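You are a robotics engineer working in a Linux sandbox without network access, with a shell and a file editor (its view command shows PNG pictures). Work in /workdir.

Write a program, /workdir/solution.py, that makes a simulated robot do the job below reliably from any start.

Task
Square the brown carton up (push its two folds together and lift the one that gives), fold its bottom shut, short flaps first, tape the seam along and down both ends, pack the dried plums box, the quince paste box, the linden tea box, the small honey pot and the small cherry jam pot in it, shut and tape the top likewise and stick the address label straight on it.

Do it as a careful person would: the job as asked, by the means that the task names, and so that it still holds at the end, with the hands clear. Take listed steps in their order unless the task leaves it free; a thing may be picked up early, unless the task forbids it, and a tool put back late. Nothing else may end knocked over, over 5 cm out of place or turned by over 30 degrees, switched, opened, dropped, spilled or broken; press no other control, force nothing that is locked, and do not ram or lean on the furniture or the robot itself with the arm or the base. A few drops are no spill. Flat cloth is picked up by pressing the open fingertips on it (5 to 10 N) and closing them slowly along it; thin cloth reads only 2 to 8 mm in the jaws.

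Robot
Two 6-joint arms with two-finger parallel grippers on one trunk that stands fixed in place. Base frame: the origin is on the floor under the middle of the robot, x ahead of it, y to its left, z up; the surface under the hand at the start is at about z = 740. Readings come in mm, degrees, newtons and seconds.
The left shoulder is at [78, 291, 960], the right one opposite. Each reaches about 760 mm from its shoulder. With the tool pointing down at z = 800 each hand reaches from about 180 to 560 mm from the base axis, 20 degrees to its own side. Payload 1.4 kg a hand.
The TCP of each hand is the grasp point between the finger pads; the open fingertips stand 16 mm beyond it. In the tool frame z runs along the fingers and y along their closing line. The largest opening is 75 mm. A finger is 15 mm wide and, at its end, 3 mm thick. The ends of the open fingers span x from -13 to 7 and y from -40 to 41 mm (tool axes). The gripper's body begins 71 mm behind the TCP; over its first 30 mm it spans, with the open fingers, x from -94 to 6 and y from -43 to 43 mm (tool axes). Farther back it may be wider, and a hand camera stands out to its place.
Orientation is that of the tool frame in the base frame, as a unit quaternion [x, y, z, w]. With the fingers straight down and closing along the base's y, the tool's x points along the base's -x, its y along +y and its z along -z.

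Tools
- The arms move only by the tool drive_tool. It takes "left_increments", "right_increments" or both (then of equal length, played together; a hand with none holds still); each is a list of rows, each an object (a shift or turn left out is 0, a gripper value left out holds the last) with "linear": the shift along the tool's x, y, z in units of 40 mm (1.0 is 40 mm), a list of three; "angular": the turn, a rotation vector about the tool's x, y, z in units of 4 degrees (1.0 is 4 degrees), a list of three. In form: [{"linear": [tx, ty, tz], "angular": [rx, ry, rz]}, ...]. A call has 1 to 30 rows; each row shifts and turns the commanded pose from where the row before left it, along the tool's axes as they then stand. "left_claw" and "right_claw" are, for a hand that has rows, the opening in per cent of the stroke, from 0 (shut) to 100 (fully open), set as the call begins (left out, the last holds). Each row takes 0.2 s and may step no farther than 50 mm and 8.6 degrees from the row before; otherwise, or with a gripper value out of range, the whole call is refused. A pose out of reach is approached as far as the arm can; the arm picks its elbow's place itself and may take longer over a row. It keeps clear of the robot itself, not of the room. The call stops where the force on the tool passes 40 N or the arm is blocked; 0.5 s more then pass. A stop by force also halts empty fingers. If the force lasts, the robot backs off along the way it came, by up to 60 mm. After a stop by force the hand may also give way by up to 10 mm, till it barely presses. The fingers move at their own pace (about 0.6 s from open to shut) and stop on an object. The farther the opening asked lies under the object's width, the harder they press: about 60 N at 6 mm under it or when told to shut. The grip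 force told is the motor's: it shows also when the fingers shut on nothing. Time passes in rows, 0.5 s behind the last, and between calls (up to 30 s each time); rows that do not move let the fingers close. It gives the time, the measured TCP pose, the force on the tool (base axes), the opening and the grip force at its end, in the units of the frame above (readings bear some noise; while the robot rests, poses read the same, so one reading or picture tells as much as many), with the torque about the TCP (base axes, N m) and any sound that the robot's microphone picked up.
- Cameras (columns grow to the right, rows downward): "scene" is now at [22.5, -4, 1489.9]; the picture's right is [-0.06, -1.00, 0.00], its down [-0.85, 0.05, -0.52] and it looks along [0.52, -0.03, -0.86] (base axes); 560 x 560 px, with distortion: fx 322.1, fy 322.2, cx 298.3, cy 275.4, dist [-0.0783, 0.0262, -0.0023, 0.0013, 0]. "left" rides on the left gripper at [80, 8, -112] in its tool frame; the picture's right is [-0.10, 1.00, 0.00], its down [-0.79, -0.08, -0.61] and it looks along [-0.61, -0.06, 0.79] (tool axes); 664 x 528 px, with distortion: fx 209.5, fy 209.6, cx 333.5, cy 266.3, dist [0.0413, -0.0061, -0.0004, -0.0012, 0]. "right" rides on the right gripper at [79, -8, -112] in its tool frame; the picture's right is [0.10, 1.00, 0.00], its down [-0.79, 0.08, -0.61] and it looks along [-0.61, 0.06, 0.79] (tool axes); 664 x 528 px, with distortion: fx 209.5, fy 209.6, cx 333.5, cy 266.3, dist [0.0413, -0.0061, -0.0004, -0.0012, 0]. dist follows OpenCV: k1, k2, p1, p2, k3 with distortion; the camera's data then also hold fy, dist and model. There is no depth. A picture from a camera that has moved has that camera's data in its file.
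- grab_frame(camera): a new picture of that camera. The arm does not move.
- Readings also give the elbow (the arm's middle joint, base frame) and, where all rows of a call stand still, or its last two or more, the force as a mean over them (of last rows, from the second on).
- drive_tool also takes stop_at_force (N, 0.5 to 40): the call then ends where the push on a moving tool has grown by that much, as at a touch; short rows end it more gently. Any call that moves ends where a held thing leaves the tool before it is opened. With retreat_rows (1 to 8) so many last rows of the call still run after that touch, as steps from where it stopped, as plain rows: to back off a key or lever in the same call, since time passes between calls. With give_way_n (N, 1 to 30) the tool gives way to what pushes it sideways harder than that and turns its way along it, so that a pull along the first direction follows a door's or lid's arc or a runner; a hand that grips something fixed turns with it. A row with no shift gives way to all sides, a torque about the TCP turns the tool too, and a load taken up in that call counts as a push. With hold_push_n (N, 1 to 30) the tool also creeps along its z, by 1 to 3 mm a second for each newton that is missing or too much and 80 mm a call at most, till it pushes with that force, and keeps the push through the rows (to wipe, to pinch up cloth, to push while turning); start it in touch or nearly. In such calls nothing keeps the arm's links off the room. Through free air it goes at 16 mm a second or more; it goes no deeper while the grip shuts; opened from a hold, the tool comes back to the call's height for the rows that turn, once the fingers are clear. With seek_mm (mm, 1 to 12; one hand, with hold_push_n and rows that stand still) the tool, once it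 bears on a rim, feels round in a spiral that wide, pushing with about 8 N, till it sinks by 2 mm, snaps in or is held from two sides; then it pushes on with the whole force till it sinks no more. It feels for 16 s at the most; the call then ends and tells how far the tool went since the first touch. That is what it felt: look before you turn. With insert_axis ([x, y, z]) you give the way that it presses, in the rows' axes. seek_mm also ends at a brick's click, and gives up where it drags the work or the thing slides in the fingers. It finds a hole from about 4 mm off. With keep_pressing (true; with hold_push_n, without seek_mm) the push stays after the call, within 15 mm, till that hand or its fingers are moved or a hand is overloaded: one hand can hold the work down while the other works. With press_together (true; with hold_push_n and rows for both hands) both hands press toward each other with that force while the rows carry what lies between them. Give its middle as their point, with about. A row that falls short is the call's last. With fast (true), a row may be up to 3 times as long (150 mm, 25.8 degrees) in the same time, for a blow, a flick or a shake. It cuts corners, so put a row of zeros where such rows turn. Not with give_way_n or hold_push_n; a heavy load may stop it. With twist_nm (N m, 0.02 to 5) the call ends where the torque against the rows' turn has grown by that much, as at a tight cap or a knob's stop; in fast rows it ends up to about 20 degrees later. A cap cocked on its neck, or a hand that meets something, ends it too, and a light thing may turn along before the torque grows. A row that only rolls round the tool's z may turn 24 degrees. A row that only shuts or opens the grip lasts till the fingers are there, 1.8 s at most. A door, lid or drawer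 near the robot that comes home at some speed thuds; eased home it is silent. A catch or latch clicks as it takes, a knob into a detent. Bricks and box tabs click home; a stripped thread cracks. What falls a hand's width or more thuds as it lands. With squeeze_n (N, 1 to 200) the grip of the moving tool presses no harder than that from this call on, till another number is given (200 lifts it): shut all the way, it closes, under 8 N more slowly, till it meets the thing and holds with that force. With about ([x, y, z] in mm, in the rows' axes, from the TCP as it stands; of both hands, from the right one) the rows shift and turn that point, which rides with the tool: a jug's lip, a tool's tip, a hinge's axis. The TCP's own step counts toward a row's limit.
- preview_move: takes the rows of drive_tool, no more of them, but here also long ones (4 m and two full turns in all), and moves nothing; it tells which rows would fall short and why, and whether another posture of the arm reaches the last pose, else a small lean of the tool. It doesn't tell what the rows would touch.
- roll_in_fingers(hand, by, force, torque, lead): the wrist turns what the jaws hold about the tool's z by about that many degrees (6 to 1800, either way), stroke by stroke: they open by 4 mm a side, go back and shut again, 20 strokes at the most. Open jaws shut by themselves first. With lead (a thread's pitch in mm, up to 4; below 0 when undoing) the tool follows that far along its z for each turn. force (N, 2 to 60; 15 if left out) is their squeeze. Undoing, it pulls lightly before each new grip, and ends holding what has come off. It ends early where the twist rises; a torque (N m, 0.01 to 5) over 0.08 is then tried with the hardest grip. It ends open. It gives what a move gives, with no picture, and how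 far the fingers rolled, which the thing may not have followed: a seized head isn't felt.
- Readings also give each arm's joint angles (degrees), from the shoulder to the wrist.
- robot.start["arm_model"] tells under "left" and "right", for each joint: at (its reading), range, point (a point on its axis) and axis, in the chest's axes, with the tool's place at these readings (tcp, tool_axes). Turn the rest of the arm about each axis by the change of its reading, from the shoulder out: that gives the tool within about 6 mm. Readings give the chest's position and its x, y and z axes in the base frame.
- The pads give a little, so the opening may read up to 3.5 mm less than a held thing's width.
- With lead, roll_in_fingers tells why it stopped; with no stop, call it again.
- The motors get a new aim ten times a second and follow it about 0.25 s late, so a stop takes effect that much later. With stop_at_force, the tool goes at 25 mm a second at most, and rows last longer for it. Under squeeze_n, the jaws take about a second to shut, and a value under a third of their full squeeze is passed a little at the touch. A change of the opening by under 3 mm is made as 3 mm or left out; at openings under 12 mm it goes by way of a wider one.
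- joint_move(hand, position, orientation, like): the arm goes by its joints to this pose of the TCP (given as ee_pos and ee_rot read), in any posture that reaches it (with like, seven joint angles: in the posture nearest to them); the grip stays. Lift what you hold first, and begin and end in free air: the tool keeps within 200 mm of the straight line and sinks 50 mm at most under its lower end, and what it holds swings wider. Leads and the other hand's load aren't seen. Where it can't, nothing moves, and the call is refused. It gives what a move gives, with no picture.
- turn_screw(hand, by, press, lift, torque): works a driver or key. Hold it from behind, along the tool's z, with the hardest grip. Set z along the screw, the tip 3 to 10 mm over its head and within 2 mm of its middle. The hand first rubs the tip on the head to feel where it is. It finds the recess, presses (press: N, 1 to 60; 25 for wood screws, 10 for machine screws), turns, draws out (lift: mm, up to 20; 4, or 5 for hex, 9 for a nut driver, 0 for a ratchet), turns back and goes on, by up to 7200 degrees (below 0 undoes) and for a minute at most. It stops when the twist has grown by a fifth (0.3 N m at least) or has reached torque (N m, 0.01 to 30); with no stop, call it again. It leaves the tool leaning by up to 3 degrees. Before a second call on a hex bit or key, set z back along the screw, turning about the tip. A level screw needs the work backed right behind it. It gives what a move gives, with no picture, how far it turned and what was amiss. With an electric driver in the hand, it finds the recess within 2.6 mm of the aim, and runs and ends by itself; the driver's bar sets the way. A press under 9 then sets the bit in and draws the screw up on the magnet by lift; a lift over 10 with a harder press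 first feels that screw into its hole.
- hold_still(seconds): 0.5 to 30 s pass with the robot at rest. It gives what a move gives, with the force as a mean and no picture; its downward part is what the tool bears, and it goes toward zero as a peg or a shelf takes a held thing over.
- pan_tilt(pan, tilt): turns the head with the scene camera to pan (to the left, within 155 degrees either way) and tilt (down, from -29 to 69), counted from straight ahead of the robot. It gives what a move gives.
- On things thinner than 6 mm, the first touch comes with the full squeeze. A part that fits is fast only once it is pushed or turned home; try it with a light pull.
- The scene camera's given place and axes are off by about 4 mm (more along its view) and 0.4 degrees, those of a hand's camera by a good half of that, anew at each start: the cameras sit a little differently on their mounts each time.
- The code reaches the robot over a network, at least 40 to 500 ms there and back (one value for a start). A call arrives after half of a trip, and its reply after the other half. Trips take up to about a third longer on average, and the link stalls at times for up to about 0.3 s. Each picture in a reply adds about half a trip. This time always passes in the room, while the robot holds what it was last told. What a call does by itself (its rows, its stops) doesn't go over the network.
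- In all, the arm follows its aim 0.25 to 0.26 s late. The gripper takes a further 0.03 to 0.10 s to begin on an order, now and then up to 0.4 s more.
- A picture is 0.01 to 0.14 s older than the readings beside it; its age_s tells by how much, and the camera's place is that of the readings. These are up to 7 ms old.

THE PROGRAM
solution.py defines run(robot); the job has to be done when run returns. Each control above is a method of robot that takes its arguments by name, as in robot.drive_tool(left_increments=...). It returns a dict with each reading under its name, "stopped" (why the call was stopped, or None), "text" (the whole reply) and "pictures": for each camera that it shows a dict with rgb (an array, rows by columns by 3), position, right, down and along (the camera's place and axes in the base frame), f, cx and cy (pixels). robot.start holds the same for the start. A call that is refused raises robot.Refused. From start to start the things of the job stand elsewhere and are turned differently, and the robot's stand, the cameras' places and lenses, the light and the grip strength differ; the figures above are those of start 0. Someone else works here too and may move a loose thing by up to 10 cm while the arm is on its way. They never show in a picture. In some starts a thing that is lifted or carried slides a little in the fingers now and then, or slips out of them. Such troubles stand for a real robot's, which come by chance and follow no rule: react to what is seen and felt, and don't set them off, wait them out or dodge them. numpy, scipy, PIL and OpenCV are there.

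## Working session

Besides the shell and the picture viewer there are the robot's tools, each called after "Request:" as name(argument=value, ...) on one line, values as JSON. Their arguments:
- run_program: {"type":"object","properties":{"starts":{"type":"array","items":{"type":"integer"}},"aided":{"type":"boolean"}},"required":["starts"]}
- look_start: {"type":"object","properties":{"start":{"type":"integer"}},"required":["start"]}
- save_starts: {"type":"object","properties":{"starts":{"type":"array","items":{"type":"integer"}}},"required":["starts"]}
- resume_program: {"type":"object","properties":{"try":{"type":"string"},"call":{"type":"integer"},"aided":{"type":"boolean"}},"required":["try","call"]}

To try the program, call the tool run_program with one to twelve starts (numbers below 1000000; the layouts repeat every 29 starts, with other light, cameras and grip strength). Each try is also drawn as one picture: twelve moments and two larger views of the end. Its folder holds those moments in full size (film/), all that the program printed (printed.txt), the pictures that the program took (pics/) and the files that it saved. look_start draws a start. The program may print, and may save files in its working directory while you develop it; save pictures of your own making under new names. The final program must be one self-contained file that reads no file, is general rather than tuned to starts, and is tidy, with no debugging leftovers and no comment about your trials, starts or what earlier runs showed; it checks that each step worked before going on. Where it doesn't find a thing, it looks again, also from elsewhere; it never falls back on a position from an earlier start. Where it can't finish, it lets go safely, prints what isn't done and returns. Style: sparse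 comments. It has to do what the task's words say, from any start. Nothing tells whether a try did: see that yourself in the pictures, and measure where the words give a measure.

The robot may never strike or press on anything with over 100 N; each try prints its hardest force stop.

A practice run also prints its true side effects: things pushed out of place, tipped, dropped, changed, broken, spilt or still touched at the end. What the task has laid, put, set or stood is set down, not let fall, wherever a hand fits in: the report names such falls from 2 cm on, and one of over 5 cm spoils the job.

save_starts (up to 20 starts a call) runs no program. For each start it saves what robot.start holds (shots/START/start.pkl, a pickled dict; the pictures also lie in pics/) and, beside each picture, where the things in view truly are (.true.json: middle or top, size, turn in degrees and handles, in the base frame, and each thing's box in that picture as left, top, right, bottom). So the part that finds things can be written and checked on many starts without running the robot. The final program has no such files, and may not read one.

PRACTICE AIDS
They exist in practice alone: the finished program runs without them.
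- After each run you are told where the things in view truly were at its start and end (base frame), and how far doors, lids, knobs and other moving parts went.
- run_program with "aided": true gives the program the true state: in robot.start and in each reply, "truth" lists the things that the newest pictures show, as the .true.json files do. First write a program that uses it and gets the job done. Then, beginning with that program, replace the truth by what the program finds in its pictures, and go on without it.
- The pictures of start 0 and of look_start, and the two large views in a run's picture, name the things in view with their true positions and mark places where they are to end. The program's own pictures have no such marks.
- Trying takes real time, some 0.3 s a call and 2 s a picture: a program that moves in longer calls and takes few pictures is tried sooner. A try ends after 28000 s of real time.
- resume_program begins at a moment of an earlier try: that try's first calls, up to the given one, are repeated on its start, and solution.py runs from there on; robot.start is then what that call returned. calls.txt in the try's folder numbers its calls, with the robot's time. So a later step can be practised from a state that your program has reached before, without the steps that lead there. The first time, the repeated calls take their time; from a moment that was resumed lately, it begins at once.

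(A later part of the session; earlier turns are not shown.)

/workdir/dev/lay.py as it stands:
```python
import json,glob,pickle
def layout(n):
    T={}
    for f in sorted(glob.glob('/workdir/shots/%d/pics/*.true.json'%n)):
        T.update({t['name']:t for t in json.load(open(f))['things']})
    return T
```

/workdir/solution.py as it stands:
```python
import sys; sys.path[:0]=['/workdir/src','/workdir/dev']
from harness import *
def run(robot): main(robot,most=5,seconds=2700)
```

```bash
cd /workdir; cat src/j_job.py; cat dev/harness.py
```

```text
from i_taping import *


# ---------------------------------------------------------------- the job

# in the carton: the fingertips' x and y, what the thing rests on, the hand's lean to the side, how far the thing reaches past the tips
SLOTS = {'dried plums box': (-28, -36, 0, -20, 22), 'linden tea box': (-28, 24, 0, 5, 20), 'honey pot': (30, -33, 0, -20, 0),
         'cherry jam pot': (30, 24, 0, 5, 0), 'quince paste box': (-26, 20, 43, 2, -20)}
PACKING_LEAN, PACKING_DEPTH, FLOOR = 12, 14, 7 - OUTSIDE[2]
LABEL_HALF, LABEL_FREE = 57, 97
DABS = xyz([12, 0, -11, -22, -33, -43, -50, -50, -50, 22, 32, 42, 50, 50, 50], [0, 24, -24, 0, 24, -24, -26, 0, 26, -24, 24, 0, 26, 0, -26], 0)


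def packing_grasps(thing):
    grasp = tip_at([-SLOTS[thing.name][4], 0, thing.size[2] - PACKING_DEPTH], turn(Y, -PACKING_LEAN) @ DOWN)
    return frame(axes=turn(Z, np.arange(0, 360, 15 if thing.round else 180))) @ grasp


def lowering(box, thing, lean, sway, share):
    """The tool on its way from above the flaps (share 0) down to the thing's slot (1)."""
    x, y, bed, side, _ = SLOTS[thing.name]
    below = thing.size[2] - PACKING_DEPTH
    bottom = FLOOR + bed + 1 + below * np.cos(np.radians(side)) + thing.size[1] / 2 * np.sin(np.radians(abs(side)))
    top, entry = HALF[2] + FLAP + below + 24, max(40, bottom + 25)
    place = [np.interp(share, [0, .6, .85, 1], values) for values in ([x * .6, x, x, x], [y * .3, y * .7, y, y], [top, entry, bottom + 18, bottom])]
    late = np.minimum(share / .6, 1)
    return box @ tip_at(xyz(*place), turn(X, sway + (side - sway) * late) @ turn(Z, 180 * (x < 0)) @ turn(Y, (lean - PACKING_LEAN) * late - lean) @ DOWN)


def laying(site, height, out=0):
    """The label's frame at the fingertips. Its far end meets the carton first and stays there while the hand comes down."""
    reach = np.sqrt(LABEL_FREE ** 2 - np.minimum(height, 66) ** 2) if not out else LABEL_FREE + out
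    return site @ frame(xyz(LABEL_HALF - reach, 0, height), turn(Y, 32))


class Job(Taper):
    def __init__(self, robot):
        super().__init__(robot)
        self.packed, self.label_pinch, self.label_site, self.dabbed = set(), None, None, False

    def reserve_gun_park(self):
        gun, movable = self.gun, [thing.name for thing in self.goods if thing.round] + ['carton']
        gun.set_aside = self.gun_site([self.choose_grasp(gun, *grasps(gun)), TAPING_GRASP], movable)
        self.reserved = moved(gun.set_aside, [(pose, half + 18) for pose, half in gun.body])
        return True

    def set_aside(self, thing, only_if_free=False):
        """Moves one of the goods out of the way, or nearer, if need be."""
        self.see(thing)
        arm, here = self.arm_for(thing), spot(thing.pose)
        side, lane = SIGN[arm.side], LANE[arm.side]
        if thing.set_aside is not None and np.linalg.norm(gap(thing.set_aside, thing.pose)[:2]) < 25:
            return True
        clear = self.gauge(thing.body, list(self.blocks), 99, self.reserved)(here)[0] > 0
        if clear and side * here[1] > lane - 20 and self.plan_taking(thing, thing.pose, packing_grasps(thing))[0] > 7:
            return True
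        if self.plan_taking(thing, thing.pose, *grasps(thing))[0] < (7 if only_if_free else 5) and (only_if_free or self.coax(thing)):
            return only_if_free
        grasp = self.choose_grasp(thing, *grasps(thing))
        places = ways(range(200, 640, 15), np.arange(200, 660, 15) * side, range(0, 360, 30)).T
        cost = np.clip(lane + 30 - side * places[:, 1], 0, None) * 2 + np.linalg.norm(places[:, :2] - here[:2], axis=1) * .1
        cost += np.clip(np.linalg.norm(places[:, :2] - arm.points[0, :2], axis=1) - 440, 0, None)
        thing.set_aside = self.free_site(thing, places, cost, [grasp, packing_grasps(thing)])
        self.take_up(thing, grasp)
        self.put_down(arm, thing.set_aside)

    def move_gun(self, home=False):
        goal = self.gun.origins[0] if home else self.gun.set_aside
        self.see(self.gun)
        if (np.abs(gap(self.gun.pose, goal)[[0, 1, 5]]) < [20, 20, 10]).all():
            self.reserved = []
            return True
        self.carry_gun(goal)

    def plan_packing(self, box, thing):
        lean, sway = ways((12, 20, 28, 36), (0, -10, -20, -30))
        stages = [(lowering(box, thing, lean, sway, share), panels(box, self.angles)) for share in (0, .2, .4, .6, 1)]
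        room, way = self.pick(self.arm_for(thing), stages, lean * .1 + np.abs(sway - SLOTS[thing.name][3]) * .1, width=thing.size[1] + 4)
        return room + 3, lean[way], sway[way]

    def pack(self, thing):
        self.see_box()
        if thing.name in self.packed:
            if self.find(self.look(), thing) is None:
                return True
            self.packed.remove(thing.name)
        arm = self.arm_for(thing)
        lean, sway = self.ready(lambda box: self.plan_packing(box, thing), [390, 0, 90])
        self.see(thing)
        grips = packing_grasps(thing)
        if self.plan_taking(thing, thing.pose, grips)[0] < 2:
            thing.set_aside = None
            return self.set_aside(thing) and False
        self.take_up(thing, self.choose_grasp(thing, grips))
        path = lowering(self.box, thing, lean, sway, np.linspace(0, 1, 21))
        self.come(arm, path[0])
        self.check_held(arm)
        self.push((arm, path[:18]))
        self.settle(arm, times=2)
        self.push((arm, path[18:]))
        self.packed.add(thing.name)
        self.grip(arm, arm.width + 9, squeeze_n=200)
        arm.hold(None)
        self.slide(arm, back(path[-1], 18), *path[12::-2])

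    def plan_dabs(self, box, site, poses=()):
        """The right hand presses the label's middle while the left is at these poses, then the rest."""
        (axes, cost), left = pressing((0, 12, 24, 36)), [self.balls_at(self.left, pose, width=10)[0] for pose in poses]
        stages = [(tip_at(apply(site, DABS[0] + Z * 30), axes), left[:1]), (tip_at(apply(site, DABS[0]), axes), left + solid(box))]
        room, way = self.pick(self.right, stages + [(tip_at(point, axes), solid(box)) for point in apply(site, DABS[[6, 8, 12, 14]])], cost, press=7)
        return room, tip_at(apply(site, DABS), axes[way])

    def plan_label(self, box, pinch):
        """Along the seam, on the far flap if there is room."""
        sites = box @ frame(xyz(0, [-33, 33], OUTSIDE[2]), turn(Z, 180))
        poses = np.array([laying(sites, height, out) @ pinch for height, out in ((100, 0), (66, 0), (6, 0), (10, 30), (46, 60))])
        room, side = self.pick(self.left, [(pose, solid(box)) for pose in poses], np.array([0, 14]), excuse=20, width=10)
        spare, dabs = self.plan_dabs(box, sites[side], poses[2:, side]) if room >= 0 else (room, None)
        return min(room, spare, (ROOMY, 5)[side]), sites[side], dabs

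    def take_label(self):
        """By the edge that overhangs the feeder, once the carton stands ready for it."""
        label, left = self.label, self.left
        self.see(label)
        dip, slant, flip = ways((25, 33, 41), (0, -15, 15, -30, 30), (0, 180))
        pinches = tip_at(np.zeros(3), turn(Z, slant) @ pointing(X, Z) @ turn(Z, flip))
        grips = frame(xyz(13 - LABEL_HALF - 7 * np.abs(np.sin(np.radians(slant))), 0, 75), turn(Y, dip)) @ pinches
        lifting = frame([[-5, 0, 20], [-10, 0, 50], [-20, 0, 110]])
        stages = [(label.pose @ shift @ grips, moved(label.pose, label.body[:1])) for shift in (frame(-X * 35), np.eye(4), *lifting[1:])]
        room, way = self.pick(left, stages, (dip - 25) * .3 + np.abs(slant) * .15, [label.name], excuse=20, width=24)
        enough(room, 'take the label')
        self.reserved = moved(self.gun.origins[0], [(pose, half + 25) for pose, half in self.gun.body])
        self.ready(lambda box: self.plan_label(box, pinches[way]), [450, -60, 120], (150, 180, 48))
        self.see(label)
        pose = label.pose
        self.grip(left, 24)
        self.come(left, pose @ frame(-X * 35) @ grips[way])
        self.confirm(left, label)
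        self.slide(left, pose @ frame(-X * 20) @ grips[way], pose @ grips[way], mm=5)
        self.settle(left)
        self.grip(left, 0)
        self.label_pinch = pinches[way]
        self.slide(left, *pose @ lifting @ grips[way], mm=4)

    def inspect_label(self, pinch):
        """The tool's pose on the label, which may have slid in the fingers."""
        def model(values):
            near = held @ stand(*values[:3], 0) @ frame(axes=turn(X, values[3]) @ turn(Y, values[4] * .5))
            far = near @ frame(X * 50, turn(Y, values[4] * .8))
            return [block(part @ frame(X * 25), [50, 76, .4]) for part in (near, far)]

        held = self.left.pose @ inverse(pinch)
        outlooks = self.outlooks(self.right, apply(held, X * 50), 200, 320, (10, 10, 0))
        if not len(outlooks):
            return pinch
        eyes = apply(inverse(held), (self.right.forward(outlooks) @ self.right.lens)[:, :3, 3]) - X * 50
        self.travel(self.right, outlooks[(eyes @ [.3, 0, 1] / np.linalg.norm(eyes, axis=1)).argmax()])
        view = self.look('right')
        fits = [fit([view], model, [0, 0, yaw, 0, 12], [6, 6, 8, 2, 4], 'white', (16, 10, 6, 4, 3), step=4) for yaw in (0, 12, -12)]
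        values, share = max(fits, key=lambda found: found[1])
        if share < .3:
            self.label_pinch = None
            raise Trouble('the label is not in the hand')
        return inverse(stand(*values[:3], 0)) @ pinch if share > .6 and (np.abs(values[:3]) > [6, 5, 2]).any() else pinch

    def lay_label(self):
        """Leaves the right hand on the label's middle, and gives its poses for the rest."""
        left, right = self.left, self.right
        if self.label_pinch is None:
            self.take_label()
        room, site, dabs = self.plan_label(self.box, self.label_pinch)
        enough(room, 'lay the label')
        left.load = np.array([[x, 0, 70, 32.] for x in (-16, 14)])
        self.come(left, laying(site, 100) @ self.label_pinch)
        pinch = self.inspect_label(self.label_pinch)
        left.hold(None)
        self.slide(left, *laying(site, np.arange(100, 65, -6)) @ pinch)
        self.settle(left)
        self.label_site, left.asked = inverse(self.box) @ site, 10
        self.push((left, laying(site, np.arange(62, 5, -4)) @ pinch))
        self.touch_label(dabs[0])
        self.lean_on(right, 0, 8)
        self.grip(left, 10)
        self.slide(left, laying(site, 10, 30) @ pinch, mm=3)
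        self.slide(left, laying(site, 46, 60) @ pinch)
        self.park(left)
        self.lean_on(right, 8, 0)
        return dabs[1:]

    def touch_label(self, pose):
        self.grip(self.right, 0)
        self.come(self.right, lifted(pose, 30))
        self.slide(self.right, pose, mm=4)

    def find_label(self):
        site = self.box @ self.label_site
        values, share = fit([self.look()], lambda v: [block(site @ stand(*v, 0), [114, 76, .4])], np.zeros(3), [12, 12, 8], 'white', (10, 6, 4, 3, 2), step=4)
        if share < .5 or abs(values[2]) > 5:
            raise Trouble('the label does not lie straight on the carton')
        return site @ stand(*values, 0)

    def stick_label(self):
        self.see_box()
        if self.label_site is None:
            dabs = self.lay_label()
        else:
            site = self.find_label()
            if self.dabbed:
                return True
            _, dabs = self.plan_dabs(self.box, site)
            self.touch_label(dabs[0])
        for dab in dabs:
            way = route([self.right.goal, lifted(self.right.goal, 16), lifted(dab, 16)], 8) + list(lifted(dab, [12, 8, 4, 0, 0, 0, 0, 0, 0]))
            self.push((self.right, way, np.outer(np.r_[np.zeros(len(way) - 5), 4, 7, 7, 3, 0], -Z)), rest=0)
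        self.dabbed = True
        self.slide(self.right, lifted(dabs[-1], 35))

    def empty(self, arm, elsewhere):
        thing = arm.thing
        if thing:
            self.check_held(arm)
            places = ways(range(200, 640, 15), np.arange(100, 660, 15) * SIGN[arm.side], range(0, 360, 30)).T
            self.put_down(arm, self.free_site(thing, places, np.abs(np.abs(places[:, 1]) - 400), [arm.grasp]) if elsewhere else thing.origins[-1])
        elif np.abs(arm.aim - PARKED).max() > 3:
            self.release(arm, min(75, arm.width + 25) if arm.width > arm.asked + 1.2 else arm.asked, 50)

    def let_go(self):
        """Puts down what is held and gets both hands clear."""
        arms, mishaps = sorted(self.arms.values(), key=lambda arm: arm.thing is not None), (Trouble, self.robot.Refused)
        for arm in arms:
            arm.bias = np.zeros(6)
        with suppress(*mishaps):
            self.drive({arm: [arm.aim] for arm in arms}, {arm: [np.zeros(6)] for arm in arms})
        for arm in arms:
            for elsewhere in False, True, True:
                with suppress(*mishaps):
                    self.empty(arm, elsewhere)
                    break
            with suppress(*mishaps):
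                self.park(arm)

    def attempt(self, step, *details):
        """Each step first looks whether it is done, so it is repeated till it says so."""
        reason, self.setbacks = 'it does not come out right', 0
        for _ in range(11):
            try:
                if step(*details):
                    return
            except (Trouble, self.robot.Refused) as trouble:
                reason, self.setbacks = trouble, self.setbacks + 1
                self.let_go()
                if self.left.thing or self.right.thing:
                    break
        raise Trouble(reason)

    def steps(self):
        def closing(end):
            yield 'fold the short flaps of the ' + end, self.fold_short
            yield 'fold a long flap of the ' + end, self.fold_long, (0, 1), [470, -115, 98]
            yield 'fold the other long flap of the ' + end, self.fold_long, (0, -1), [490, -135, 132]
            yield 'tape the ' + end, self.tape_up, [490, -135, 132]

        yield 'find the things', self.survey
        yield 'find a place for the tape gun', self.reserve_gun_park
        for only_if_free, thing in itertools.product((True, False), sorted(self.goods, key=lambda thing: thing.pose[0, 3])):
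            yield 'move the %s out of the way' % thing.name, self.set_aside, thing, only_if_free
        yield 'move the tape gun out of the way', self.move_gun
        yield 'square the carton up', self.square_up
        yield 'stand the carton up', self.stand_up
        yield from closing('bottom')
        yield 'turn the carton over', self.turn_over
        for thing in self.goods:
            yield 'pack the ' + thing.name, self.pack, thing
        yield from closing('top')
        yield 'stick the label on', self.stick_label
        yield 'put the tape gun back', self.move_gun, True


def run(robot):
    job = Job(robot)
    for name, *step in job.steps():
        try:
            job.attempt(*step)
        except Trouble as trouble:
            print('Not done: %s, and what follows (%s).' % (name, trouble))
            return
    print('Done.')
"""sim harness: solution.py = `from harness import *` + `def run(robot): main(robot, until=...)`.
log.txt (log), marks.pkl (checkpoints: resume at the call named by 'MARK'), cases.pkl (perception cases), world.pkl"""
import warnings; warnings.simplefilter("ignore")
import sys,pickle,glob,traceback,time,os,copy; sys.path[:0]=['/workdir/src','/workdir/dev']
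from spy import *
from j_job import *
from old import truth_box
from ds import thing_truth,thing_err
np.set_printoptions(precision=1,suppress=True,linewidth=190)
def append(name,x):
    with open(name,'ab') as f: pickle.dump(x,f)
def items(name):
    with open(name,'rb') as f:
        while True:
            try: yield pickle.load(f)
            except EOFError: return
def describe(R): z=R[:3,2]; return '(lean %.0f to %.0f, x to %.0f/%.0f)'%(np.degrees(np.arccos(-z[2])),heading(z),heading(R[:3,0]),np.degrees(np.arcsin(R[2,0])))
def where(): return '<'.join('%s:%d'%(f.name,f.lineno) for f in traceback.extract_stack()[::-1] if '/src/' in f.filename and 'motion' not in f.filename)[:110]
def state(j): return pickle.dumps({k:v for k,v in vars(j).items() if k not in('robot','reply','scene','shots','now')})
class Dev(Job):
    shots=None; now={}
    def say(s,*a): log('%5d %5.0f'%(s.robot.n,s.robot.time),*a)
    def look(s,c='scene'):
        n=s.robot.n; v=super().look(c)
        if s.robot.n>n:
            g=s.robot.last; s.now={t['name']:t for t in g.get('truth') or []}
            s.shot=(c,pack_picture(g['pictures'][c]),{h:(a.read_q,a.read_pose,a.width) for h,a in s.arms.items()},s.now,s.robot.n)
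        if s.shots is not None: s.shots.append(s.shot)
        return v
    def case(s,kind,call,*args):
        if s.shots is not None: return call()
        shot=vars(s).pop('shot',None); before=state(s); s.shot=shot; s.shots=[]
        try: return call()
        finally: append('cases.pkl',(kind,args,before,s.shots)); s.shots=None
    def true_box(s,tag='',camera=None):
        if camera: s.look(camera)
        fl=' '.join('%s%s=%.0f'%(n.split()[2][0],n.split()[3][0],t['now']) for n,t in sorted(s.now.items()) if n.endswith(('flap','wall')) and 'now' in t)
        if s.box is not None and s.now.get('brown carton inside'):
            t=s.now['brown carton inside']; return s.say('   truth',tag,t['top'][:2],'%.0f'%(t['yaw']%180),fl)
        try: B,a,U,an=truth_box(s.now)
        except Exception: return s.say('   truth',tag,fl)
        if U is None: s.say('   truth',tag,'tube %.0f'%a,B[:3,3],'x',B[:3,0]*100,'z',B[:3,2]*100)
        else: s.say('   truth',tag,spot(U),'z %.1f skew %.0f'%(U[2,3],a-90),[an.get(f) for f in FLAPS])
    def see_box(s):
        want=spot(s.box),[round(s.angles[f]) for f in FLAPS]
        s.case('box',super().see_box); s.say('  box',spot(s.box),[round(s.angles[f]) for f in FLAPS],'expected',*want); s.true_box()
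    def see_tube(s):
        want=spot(s.base); s.case('tube',super().see_tube); s.say('  tube',spot(s.base),'%.0f'%s.opening,'expected',want)
        w=s.now.get('brown carton')
        if w: s.say('   truth base',w['centre'],'%.1f'%wrap(w['yaw']+90,180),[t['now'] for n,t in s.now.items() if n.endswith('wall')])
    def see(s,*things):
        s.case('see',lambda:Job.see(s,*things),[t.name for t in things])
        for t in things: s.say('  see',t.name,spot(t.pose),'err',thing_err(s.now,t))
    def confirm(s,arm,t):
        before=spot(t.pose); s.case('confirm',lambda:Job.confirm(s,arm,t),arm.side,t.name); s.say('  confirm',t.name,'moved',spot(t.pose)-before,'err',thing_err(s.now,t))
    def grip(s,arm,mm,**k):
        w=super().grip(arm,mm,**k)
        if mm==0 and w>.05: s.say('  grip',arm.side,w)
        return w
    verbose=False
    def drive(s,paths,leads=None,**k):
        try: return super().drive(paths,leads,**k)
        finally:
            w=where()
            for a in paths:
                e=gap(a.goal,a.pose); drift=np.linalg.norm(gap(a.sent,a.read_pose)[:3])
                if s.verbose in(True,'snap') or np.linalg.norm(e[:3])>14 and k.get('rest')!=0: s.say('     ',a.side[0],w[:48],a.pose[:3,3].round(),'err',e.round(),'lag %.0f'%drift)
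            if s.verbose=='snap' and 'settle' not in [f.name for f in traceback.extract_stack()] and k.get('rest')!=0: s.snap()
    def snap(s,*cams):
        for c in cams or ['scene']: g=s.robot.grab_frame(camera=c); s.now={t['name']:t for t in g.get('truth') or []}
        s.true_box('snap')
    def put_down(s,arm,pose): s.say('  put',arm.thing.name,spot(pose)); super().put_down(arm,pose)
    def carry(s,p): s.say('  carry',p[0],p[-1]); super().carry(p)
    def drag(s,h,p,*a,**k): r=super().drag(h,p,*a,**k); s.say('  drag',p[0],spot(r)); return r
    def inspect_gun(s):
        try: s.case('gun',super().inspect_gun)
        finally: s.say('  gun in hand',gap(np.eye(4),TAPING_GRASP@inverse(s.right.grasp)),'roller',apply(TAPING_GRASP@inverse(s.right.grasp),ROLLER)-ROLLER)
    def inspect_label(s,p):
        import j_job; F=j_job.fit; out=[]
        def spy(*a,**k): out.append(F(*a,**k)); return out[-1]
        j_job.fit=spy
        try: return s.case('label',lambda:Job.inspect_label(s,p),p)
        finally: j_job.fit=F; t=s.now.get('address label'); s.say('  label in hand',*max(out,key=lambda f:f[1],default=()),'truth',t and (t['centre'],t['yaw']),'held',spot(s.left.pose@inverse(p)))
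    def find_label(s):
        t=s.now.get('address label'); s.say('  label truth in box',t and (apply(inverse(s.box),t['centre']),wrap(t['yaw']+90-spot(s.box)[2],180),t.get('tilt')),'planned',s.label_site[:2,3]); r=s.case('stuck',super().find_label); s.say('  label seen',spot(inverse(s.box)@r)); return r
    def felt(s,box,*a): r=super().felt(box,*a); s.say('  felt',apply(inverse(box),r[:3,3])); return r
    trace=None
    def take(s,r):
        n=len(s.sounds); super().take(r)
        if s.trace is not None: s.trace.append('(%.0f,%.0f,%.0f)'%tuple(s.roller(s.box))+''.join(x[0].upper() for x in s.sounds[n:]))
        return r
    def roll(s,box,d,*a,**k):
        s.trace=[]
        try: super().roll(box,d,*a,**k)
        finally: s.say('    ',*s.trace); s.trace=None
    def tape_cover(s): 
        r=super().tape_cover(); v=s.look(); y=np.arange(-60,61,2); c=v.at(v.colour,apply(s.box,grid([-100,0,100],y,OUTSIDE[2])))@[1,-1,0]; w=np.clip(c-np.median(c[:,np.r_[:8,-8:0]])-.15,0,.2)
        if r: s.say('  cover %.2f'%r,'offset',w@y/w.sum(1))
        return r
    def bend_out(s,f): s.say('  bend out',f,round(s.seen[f],1)); super().bend_out(f)
    def lay_tape(s,*a): r=super().lay_tape(*a); s.say('  tape',a[0],r,len(s.sounds),'snap' in s.sounds); return r
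    def ready(s,plan,*a):
        r=super().ready(plan,*a); s.say('  ready room %.0f'%plan(s.box)[0]); return r
    def let_go(s):
        e=sys.exc_info()
        if e[1]: s.say('TROUBLE',repr(e[1])[:200],'<'.join('%s:%d'%(f.name,f.lineno) for f in traceback.extract_tb(e[2])[::-1] if '/src/' in f.filename)); s.troubles+=1
        s.snap('left','right','scene')
        if s.troubles>s.most: raise StopIteration
        super().let_go()
    def survey(s):
        r=s.case('survey',super().survey); s.say('offsets',s.left.offset,s.right.offset)
        st=copy.deepcopy({k:v for k,v in s.robot.start.items() if k!='truth'})
        for c in st['pictures'].values(): c.pop('rgb')
        pickle.dump((st,s.table,s.leaflet,s.base@inverse(LOWER_WALL),{t.name:t.pose for t in(s.gun,s.label,*s.goods)}),open('world.pkl','wb')); return r
def resumed(robot):
    r=robot.start; RUN=os.getcwd().split('_')[-1]+'/' if 'start' in os.getcwd() else ''
    for f in sorted(glob.glob('/workdir/runs/*/marks.pkl'))[::-1]:
        for t,pos,n,index,blob in items(f):
            if abs(t-r['time'])<.26 and np.allclose(pos,[*r['left_ee_pos'],*r['right_ee_pos']],atol=4) and (not RUN or RUN in f): log('resumed',f,n,t-r['time'],np.subtract(pos,[*r['left_ee_pos'],*r['right_ee_pos']])); return n,index+5*(index>6 and f<'/workdir/runs/095'),pickle.loads(blob)
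    raise RuntimeError('no mark %s %s %s'%(r['time'],r['left_ee_pos'],os.getcwd()))
def main(robot,until=None,most=3,cls=None,seconds=5000,after=None,verbose=False):
    t0=time.time(); spy=Spy(robot); cls=cls or Dev; first=0
    if robot.start['time']>0:
        spy.n,first,saved=resumed(robot); spy.start=pickle.load(open('/workdir/shots/12/start.pkl','rb')); j=cls(spy)
        for t,new in zip([saved['gun'],saved['label'],*saved['goods']],all_things()):
            vars(t).update({k:v for k,v in vars(new).items() if k not in vars(t) or k in('marks','body','second','tint','sign','close')})
        for h in SIDES: vars(saved['arms'][h]).update({k:v for k,v in vars(j.arms[h]).items() if k not in vars(saved['arms'][h])})
        vars(j).update(saved); j.take(robot.start)
        if saved.get('gun_home') is not None and not j.gun.origins: j.gun.origins=[saved['gun_home']]
    else: j=cls(spy)
    j.troubles,j.most,j.verbose=0,most,verbose; name=''
    def marked(index,name,step):
        def call(*a):
            if spy.time>seconds: raise StopIteration
            j.wait(.5); shot=vars(j).pop('shot',None); r=j.reply
            append('marks.pkl',(r['time'],[*r['left_ee_pos'],*r['right_ee_pos']],spy.n,index,state(j))); j.say('MARK',index,name)
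            return step(*a)
        return call
    gone=[t for t in j.goods if t.pose is None and first]
    for t in gone: t.pose=np.eye(4)
    try:
        for index,(name,step,*details) in enumerate(j.steps()):
            if index<first: continue
            while gone: gone.pop().pose=None
            if until and name.startswith(until): break
            j.attempt(marked(index,name,step),*details)
        else: name='ALL DONE'
        if after: after(j)
    except StopIteration: name='GAVE UP at '+name
    except Trouble as e: name='FAILED %s: %s'%(name,e)
    except Exception: log(traceback.format_exc()); name='CRASH in '+name
    j.say('END',name); print('%s; troubles %d; sim %.0f s, real %.0f s'%(name,j.troubles,spy.time,time.time()-t0))
```

```bash
cd /workdir; grep -h "TEXT" runs/097_start*/log.txt | cut -c1-330 | sort | uniq | head -20; cat dev/cases.py; cat dev/sub.py; cat dev/mark.py
```

```text
   TEXT 1055 left hand out of reach, approached as far as the arm can: row 14 (row 14: the arm would meet the robot's body; short by 3.0 mm and 3.0 degrees)
   TEXT 1091 heard: snap stopped in row 25 (right hand): the arm was blocked; the commanded pose is now the measured one
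   TEXT 1169 stopped in row 6 (left hand): the arm was blocked (hand on something outside); the commanded pose is now the measured one
   TEXT 1173 left hand out of reach, approached as far as the arm can: row 2 (row 2: the arm would meet the other arm; short by 22.0 mm and 4.0 degrees)
   TEXT 1197 heard: snap
   TEXT 139 stopped in row 6 (left hand): the held thing left the tool; the commanded pose is now the measured one
   TEXT 1417 heard: snap
   TEXT 152 heard: thud stopped in row 10 (left hand): the held thing left the tool; the commanded pose is now the measured one
   TEXT 226 right hand out of reach, approached as far as the arm can: row 18 (row 18: the arm would meet the robot's body; short by 5.0 mm and 0.0 degrees)
   TEXT 228 stopped in row 10 (left hand): the force on the tool passed its limit at 40 N (the readings are from after the stop); the commanded pose is now the me
   TEXT 290 heard: thud stopped in row 13 (left hand): the held thing left the tool; the commanded pose is now the measured one
   TEXT 390 the left forearm leant on something, up to 16 N
   TEXT 421 the left forearm leant on something, up to 5 N
   TEXT 453 stopped in row 5 (left hand): the force on the tool passed its limit at 40 N (the readings are from after the stop); the commanded pose is now the mea
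   TEXT 487 heard: snap
   TEXT 582 heard: snap
   TEXT 604 left hand out of reach, approached as far as the arm can: row 3 (row 3: the arm would meet the other arm; short by 20.0 mm and 3.0 degrees)
   TEXT 616 heard: snap
   TEXT 632 heard: snap stopped in row 23 (right hand): the arm was blocked; the commanded pose is now the measured one
   TEXT 636 stopped in row 2 (right hand): the held thing left the tool; the commanded pose is now the measured one
"""replay perception cases: python3 dev/cases.py KIND RUNGLOB [-o] ; overlays -> dev/m.png"""
import sys; sys.path[:0]=['/workdir/src','/workdir/dev']
from mark import *
from ds import over,sheet
class Out(Exception): pass
class Replay(Job):
    def park(s,*a): pass
    def wait(s,t): pass
    def travel(s,*a,**k): pass
    def take(s,r): return r
    def look(s,c='scene'):
        own=[x for x in s.shots if x[0]==c]
        if s.used>=len(own): raise Out
        c,p,R,s.now,n=own[s.used]; s.used+=1
        for h,a in s.arms.items(): a.read_q,a.read_pose,a.width=R[h]
        s.robot.grab_frame=lambda camera:{'pictures':{camera:unpack_picture(p)}}; s.scene=(None,None)
        s.view=super().look(c); return s.view
def cases(kind,pattern):
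    for f in sorted(glob.glob('/workdir/runs/%s/cases.pkl'%pattern)):
        for k,args,blob,shots in items(f):
            if k==kind and shots and shots[0]:
                j=revive(blob,Replay); j.shots,j.used=shots,0; yield '%s/%d'%(f.split('/')[-2].replace('_start','s'),shots[0][4]),j,args
def tag(im,text): cv2.putText(im,text,(2,12),0,.42,(255,255,255),1,cv2.LINE_AA); return im
if __name__=='__main__':
    ims=[]
    for name,j,args in cases('box',sys.argv[1]):
        want=[round(j.angles[f]) for f in FLAPS]; t=time.time()
        try: j.see_box()
        except (Out,Trouble): print(name,'NOT FOUND'); continue
        got=[round(j.angles[f]) for f in FLAPS]; w=j.now.get('brown carton'); e=''
        if w: p=apply(inverse(j.box),w['centre']); e=np.array([p[0],abs(p[1])-HALF[1],wrap(w['yaw']-spot(j.box)[2],180)]).round(1)
        print(name,spot(j.box),want,'->',got,'err',e,'%.1fs'%(time.time()-t))
        ims.append(tag(over(j.view,panels(j.box,j.angles),crop=240),name))
    sheet(ims[-24:],6)
def sub(f,a,b,n=1):
    p='/workdir/src/'+f if '/' not in f else '/workdir/'+f
    s=open(p).read(); assert s.count(a)>=1,(f,a); open(p,'w').write(s.replace(a,b) if n==0 else s.replace(a,b,n))
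"""load(run_start, call) -> Dry job at that checkpoint"""
import sys; sys.path[:0]=['/workdir/src','/workdir/dev']
from dry import *
from harness import items,unpack_picture
def revive(blob,cls=Dry):
    j=cls(Mock(pickle.load(open('/workdir/shots/12/start.pkl','rb')))); saved=pickle.loads(blob)
    for t,new in zip([saved['gun'],saved['label'],*saved['goods']],all_things()):
        vars(t).update({k:v for k,v in vars(new).items() if k not in vars(t) or k in('marks','body','second','tint','sign','close')})
    for h in SIDES: vars(saved['arms'][h]).update({k:v for k,v in vars(j.arms[h]).items() if k not in vars(saved['arms'][h])})
    vars(j).update(saved); j.notes=[]; return j
def load(run,call):
    return revive(next(m[4] for m in items('/workdir/runs/%s/marks.pkl'%run) if m[2]==call))
def describe(R): z=R[:3,2]; return '(lean %.0f to %.0f, x to %.0f/%.0f)'%(np.degrees(np.arccos(-z[2])),heading(z),heading(R[:3,0]),np.degrees(np.arcsin(R[2,0])))
```

```bash
cd /workdir; grep "leant\|40 N" runs/097_start*/log.txt | cut -c1-150; cat dev/dry.py; cat dev/spy.py
```

```text
runs/097_start4/log.txt:   TEXT 390 the left forearm leant on something, up to 16 N
runs/097_start4/log.txt:   TEXT 421 the left forearm leant on something, up to 5 N
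runs/097_start4/log.txt:   TEXT 453 stopped in row 5 (left hand): the force on the tool passed its limit at 40 N (the readings are from after the stop
runs/097_start4/log.txt:  453   891 TROUBLE Trouble('stopped in row 5 (left hand): the force on the tool passed its limit at 40 N (the readings are fr
runs/097_start6/log.txt:   TEXT 228 stopped in row 10 (left hand): the force on the tool passed its limit at 40 N (the readings are from after the sto
runs/097_start6/log.txt:  228   338 TROUBLE Trouble('stopped in row 10 (left hand): the force on the tool passed its limit at 40 N (the readings are f
"""offline run of the whole job with perfect perception: python3 dev/dry.py LAYOUT... [-v] [-s FIRSTSTEP]"""
import sys,os,pickle,glob,time,traceback,copy; sys.path[:0]=['/workdir/src','/workdir/dev']
from j_job import *
from lay import layout
np.set_printoptions(precision=0,suppress=True,linewidth=200)
V='-v' in sys.argv; UNTIL=sys.argv[sys.argv.index('-u')+1] if '-u' in sys.argv else None
class Mock:
    class Refused(Exception): pass
    def __init__(s,st): s.start=st; s.r=dict(st,stopped=None,text=''); s.rows=0; s.calls=0
    def drive_tool(s,**k): s.rows+=len(k.get('left_increments') or k['right_increments'])+4; s.calls+=1; return s.r
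    def hold_still(s,**k): return s.r
    preview_move=joint_move=pan_tilt=hold_still
class Dry(Job):
    notes=None
    def say(s,*a): s.notes.append(' '.join(str(x) for x in a))
    def take(s,r):
        for a in s.arms.values(): a.read_q=a.aim-a.slack(a.aim); a.read_pose=a.nominal(a.read_q)
        return r
    def settle(s,*a,**k): pass
    def look(s,c='scene'): return None
    def find(s,v,t): return None
    def see(s,*t): s.park()
    def confirm(s,*a): pass
    def see_tube(s): s.park(); s.blocks['carton']=tube(s.base,s.opening)
    def see_box(s): s.park(); s.seen=dict(s.angles); s.note(s.box)
    def check_held(s,a,last=None): a.width=a.thing.size[1]
    def felt(s,box,*a): return box
    def inspect_gun(s): pass
    def tape_cover(s): return float(s.taped)
    def crease(s):
        n=s.robot.calls; super().crease()
        if n==s.robot.calls: s.say('! no crease')
    def inspect_label(s,p): return p
    def find_label(s): s.say('label',s.label_site[:2,3]); return s.box@s.label_site
    def roll(s,*a,**k): super().roll(*a,**k); s.sounds.append('rip')
    def grip(s,a,mm,**k): a.width=2.6 if mm==0 and a.width in(PINCH_WIDTH,74) else mm; s.robot.rows+=8; return 2.6 if mm==0 else mm
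    def survey(s): s.park(); return True
    def drive(s,paths,leads=None,**k):
        n=max(map(len,paths.values())); Q={a:np.array(padded(paths.get(a,[a.aim]),n)) for a in s.arms.values()}
        o=['%s self %.0f'%(a.side,d) for a in paths for d in[s.self_room(a,Q[a]+np.array(padded((leads or {}).get(a,[a.lead]),n))).min()] if d<-1]
        d=ball_distance(*[a.balls(q) for a,q in Q.items()]).min(); o+=['arms %.0f'%d]*int(d<22)
        for a in paths:
            b=a.balls(Q[a])
            o+=['%s %s %.0f'%(a.side,nm,d) for nm,bl in s.blocks.items() if bl and nm not in('carton','table') and nm not in s.skip for d in [min(box_distance(b,*x).min() for x in bl)] if d<1]
        if o: s.say('!',[f.name for f in traceback.extract_stack() if 'src' in f.filename and 'motion' not in f.filename][-1],*o)
        return super().drive(paths,leads,**k)
    skip=()
    def reach(s,arm,pose,o,mm=55,thing=None):
        s.skip=(thing.name,) if thing else ()
        return super().reach(arm,pose,o,mm,thing)
    def put_down(s,arm,pose):
        s.skip=(arm.thing.name,); s.say('put',spot(pose)); super().put_down(arm,pose)
    def carry(s,p): s.say('carry',p[-1]); super().carry(p)
    def drag(s,h,p,*a,**k): s.skip=k.get('ignore',()); r=super().drag(h,p,*a,**k); s.say('drag',spot(r)); return r
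    def ready(s,plan,*a):
        r=super().ready(plan,*a); s.say('r=%.0f'%plan(s.box)[0]); return r
    def let_go(s):
        e=sys.exc_info(); s.say('TROUBLE',e[1],[(f.name,f.lineno) for f in traceback.extract_tb(e[2])[1:]]); raise StopIteration
def world(n):
    """start, table, leaflet, flat, poses"""
    f='/workdir/dev/worlds/%d.pkl'%n
    return pickle.load(open(f,'rb'))
def make(n,seed=0):
    st,table,leaflet,flat,poses=world(n); j=Dry(Mock(st)); j.notes=[]
    for a in j.arms.values(): a.offset=np.array([0,-.3,1.3,-1.1,.5,5.]); a.reset()
    j.table,j.leaflet=table,leaflet; j.blocks['table']=[block(table[0]@frame(-Z*50),[*table[1][:2]*2,100])]
    j.blocks['leaflet']=moved(leaflet,[(LEAFLET[0][0]@frame([30,0,0]),LEAFLET[0][1]+[30,0,0])]); j.base=flat@LOWER_WALL; j.blocks['carton']=tube(j.base,2)
    for t in(j.gun,j.label,*j.goods): j.place(t,poses[t.name])
    return j
def go(n,until=None):
    import faulthandler; faulthandler.dump_traceback_later(900,exit=True); j=make(n); t00=time.time(); out=[]
    for name,*step in j.steps():
        if until and name.startswith(until): return j
        if UNTIL and name.startswith(UNTIL): break
        j.notes=[]; t=time.time(); r=j.robot.rows; ok=True
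        try: j.attempt(*step)
        except StopIteration: ok=False
        except Trouble as e: j.say('FAILED',e); ok=False
        bad=any(x[0] in'!TF' or (x[:2]=='r=' and float(x[2:])<5) for x in j.notes)
        if V or bad: out.append('  %-40s %4.0fs cpu %4.0fs  %s'%(name,(j.robot.rows-r)*.2,time.time()-t,'; '.join(dict.fromkeys(j.notes))))
        if not ok: break
    if out or V: print('%d: %s sim %.0fs cpu %.0fs calls %d'%(n,'ok' if ok else 'FAIL',j.robot.rows*.2,time.time()-t00,j.robot.calls),*out,sep='\n',flush=True); return j
if __name__=='__main__':
    L=[int(a) for a in sys.argv[1:] if a.isdigit()] or sorted(int(os.path.basename(f)[:-4]) for f in glob.glob('/workdir/dev/worlds/*.pkl'))
    if len(L)==1: go(L[0])
    else:
        from multiprocessing import Pool
        def one(n): go(n)
        with Pool(2) as p: p.map(one,L,1)
"""dev harness: logging, truth, shots, checkpoints and resume"""
import sys,pickle,glob,traceback,time,os; sys.path[:0]=['/workdir/src','/workdir/dev']
import numpy as np,cv2
np.set_printoptions(precision=1,suppress=True,linewidth=190)
LOG=None
def log(*a):
    global LOG
    LOG=LOG or open('log.txt','w'); print(*a,file=LOG,flush=True)
class Spy:
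    def __init__(s,robot): s.real=robot; s.start=robot.start; s.Refused=robot.Refused; s.n=0; s.truth={}; s.last=robot.start; s.time=robot.start['time']; s.see(robot.start)
    def see(s,r): s.truth.update({t['name']:t for t in r.get('truth') or []})
    def __getattr__(s,name):
        def call(**k):
            r=getattr(s.real,name)(**k); s.n+=1; s.last=r; s.time=r.get('time',s.time)
            if name not in('preview_move','grab_frame'):
                extra=[l for l in r['text'].split('\n') if l and not l.startswith(('left_','right_','time','chest','head','left joints','right joints','stops so far'))]
                extra=[l for l in extra if 'rip' not in l or 'snap' in l]
                if extra: log('   TEXT',s.n,*[e[:150] for e in extra])
            return r
        return call
def pack_picture(p): return dict(p,rgb=cv2.imencode('.png',np.asarray(p['rgb']))[1])
def unpack_picture(p): return dict(p,rgb=cv2.imdecode(p['rgb'],1))
```

```bash
cd /workdir; grep -h "out of reach" runs/0[6-9]*/log.txt | sed 's/.*as the arm can: //' | cut -c1-140 | sort | uniq -c | sort -rn | head -24; grep -h "out of reach" runs/097_start*/calls.txt | head -3 | cut -c1-400; ls runs/097_start4 | head
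```

```text
      1 row 4 (row 4: the arm would meet the other arm; short by 6.0 mm and 1.0 degrees)
      1 row 4 (row 4: the arm would meet the other arm; short by 14.0 mm and 2.0 degrees)
      1 row 3 (row 3: the arm would meet the other arm; short by 6.0 mm and 0.0 degrees)
      1 row 3 (row 3: the arm would meet the other arm; short by 24.0 mm and 4.0 degrees)
      1 row 3 (row 3: the arm would meet the other arm; short by 21.0 mm and 3.0 degrees)
      1 row 3 (row 3: the arm would meet the other arm; short by 20.0 mm and 3.0 degrees)
      1 row 3 (row 3: the arm would meet the other arm; short by 12.0 mm and 2.0 degrees)
      1 row 3 (row 3: the arm would meet the other arm; short by 10.0 mm and 0.0 degrees)
      1 row 2 (row 2: the arm would meet the other arm; short by 22.0 mm and 4.0 degrees)
      1 row 18 (row 18: the arm would meet the robot's body; short by 5.0 mm and 0.0 degrees)
      1 row 14 (row 14: the arm would meet the robot's body; short by 3.0 mm and 3.0 degrees)
      1 row 14 (row 14: joint 4 at its end (1 is at the shoulder); short by 22.0 mm and 5.0 degrees)
      1 row 10 (row 10: joint 4 at its end (1 is at the shoulder); short by 19.0 mm and 4.0 degrees)
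      1 row 1 (row 1: the arm would meet the robot's body; short by 7.0 mm and 1.0 degrees)
      1 row 1 (row 1: the arm would meet the other arm; short by 9.0 mm and 0.0 degrees)
      1 row 1 (row 1: the arm would meet the other arm; short by 26.0 mm and 3.0 degrees)
      1 row 1 (row 1: the arm would meet the other arm; short by 25.0 mm and 4.0 degrees)
      1 row 1 (row 1: the arm would meet the other arm; short by 22.0 mm and 3.0 degrees)
calls.txt
cases.pkl
film
film.png
log.txt
marks.pkl
pics
printed.txt
solution.py
world.pkl
```

```bash
cd /workdir; grep -l "TEXT 1173" runs/097_start*/log.txt; for r in 15 9; do grep -E "^ *(117[0-4]|60[2-5])\b" runs/097_start$r/calls.txt | cut -c1-200; done; grep -E "^ *(22[4-7])\b" runs/097_start11/calls.txt | cut -c1-200;  grep -E "^ *(105[3-6])\b" runs/097_start7/calls.txt | cut -c1-200
```

```text
runs/097_start9/log.txt
602 1040.6 s drive_tool
603 1042.7 s drive_tool
604 1044.0 s drive_tool
605 1044.1 s grab_frame
1170 2023.4 s drive_tool
1171 2023.6 s preview_move
1172 2028.0 s drive_tool
1173 2029.1 s drive_tool
1174 2030.2 s drive_tool
602 1107.0 s drive_tool
603 1108.3 s drive_tool
604 1109.5 s drive_tool
605 1110.7 s drive_tool
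1170 2191.7 s drive_tool
1171 2192.9 s drive_tool
1172 2195.1 s drive_tool
1173 2196.3 s drive_tool
1174 2196.6 s grab_frame
224 331.5 s drive_tool
225 336.5 s drive_tool
226 341.1 s drive_tool
227 341.2 s grab_frame
1053 1972.8 s hold_still
1054 1976.4 s drive_tool
1055 1980.0 s drive_tool
1056 1980.3 s grab_frame
```

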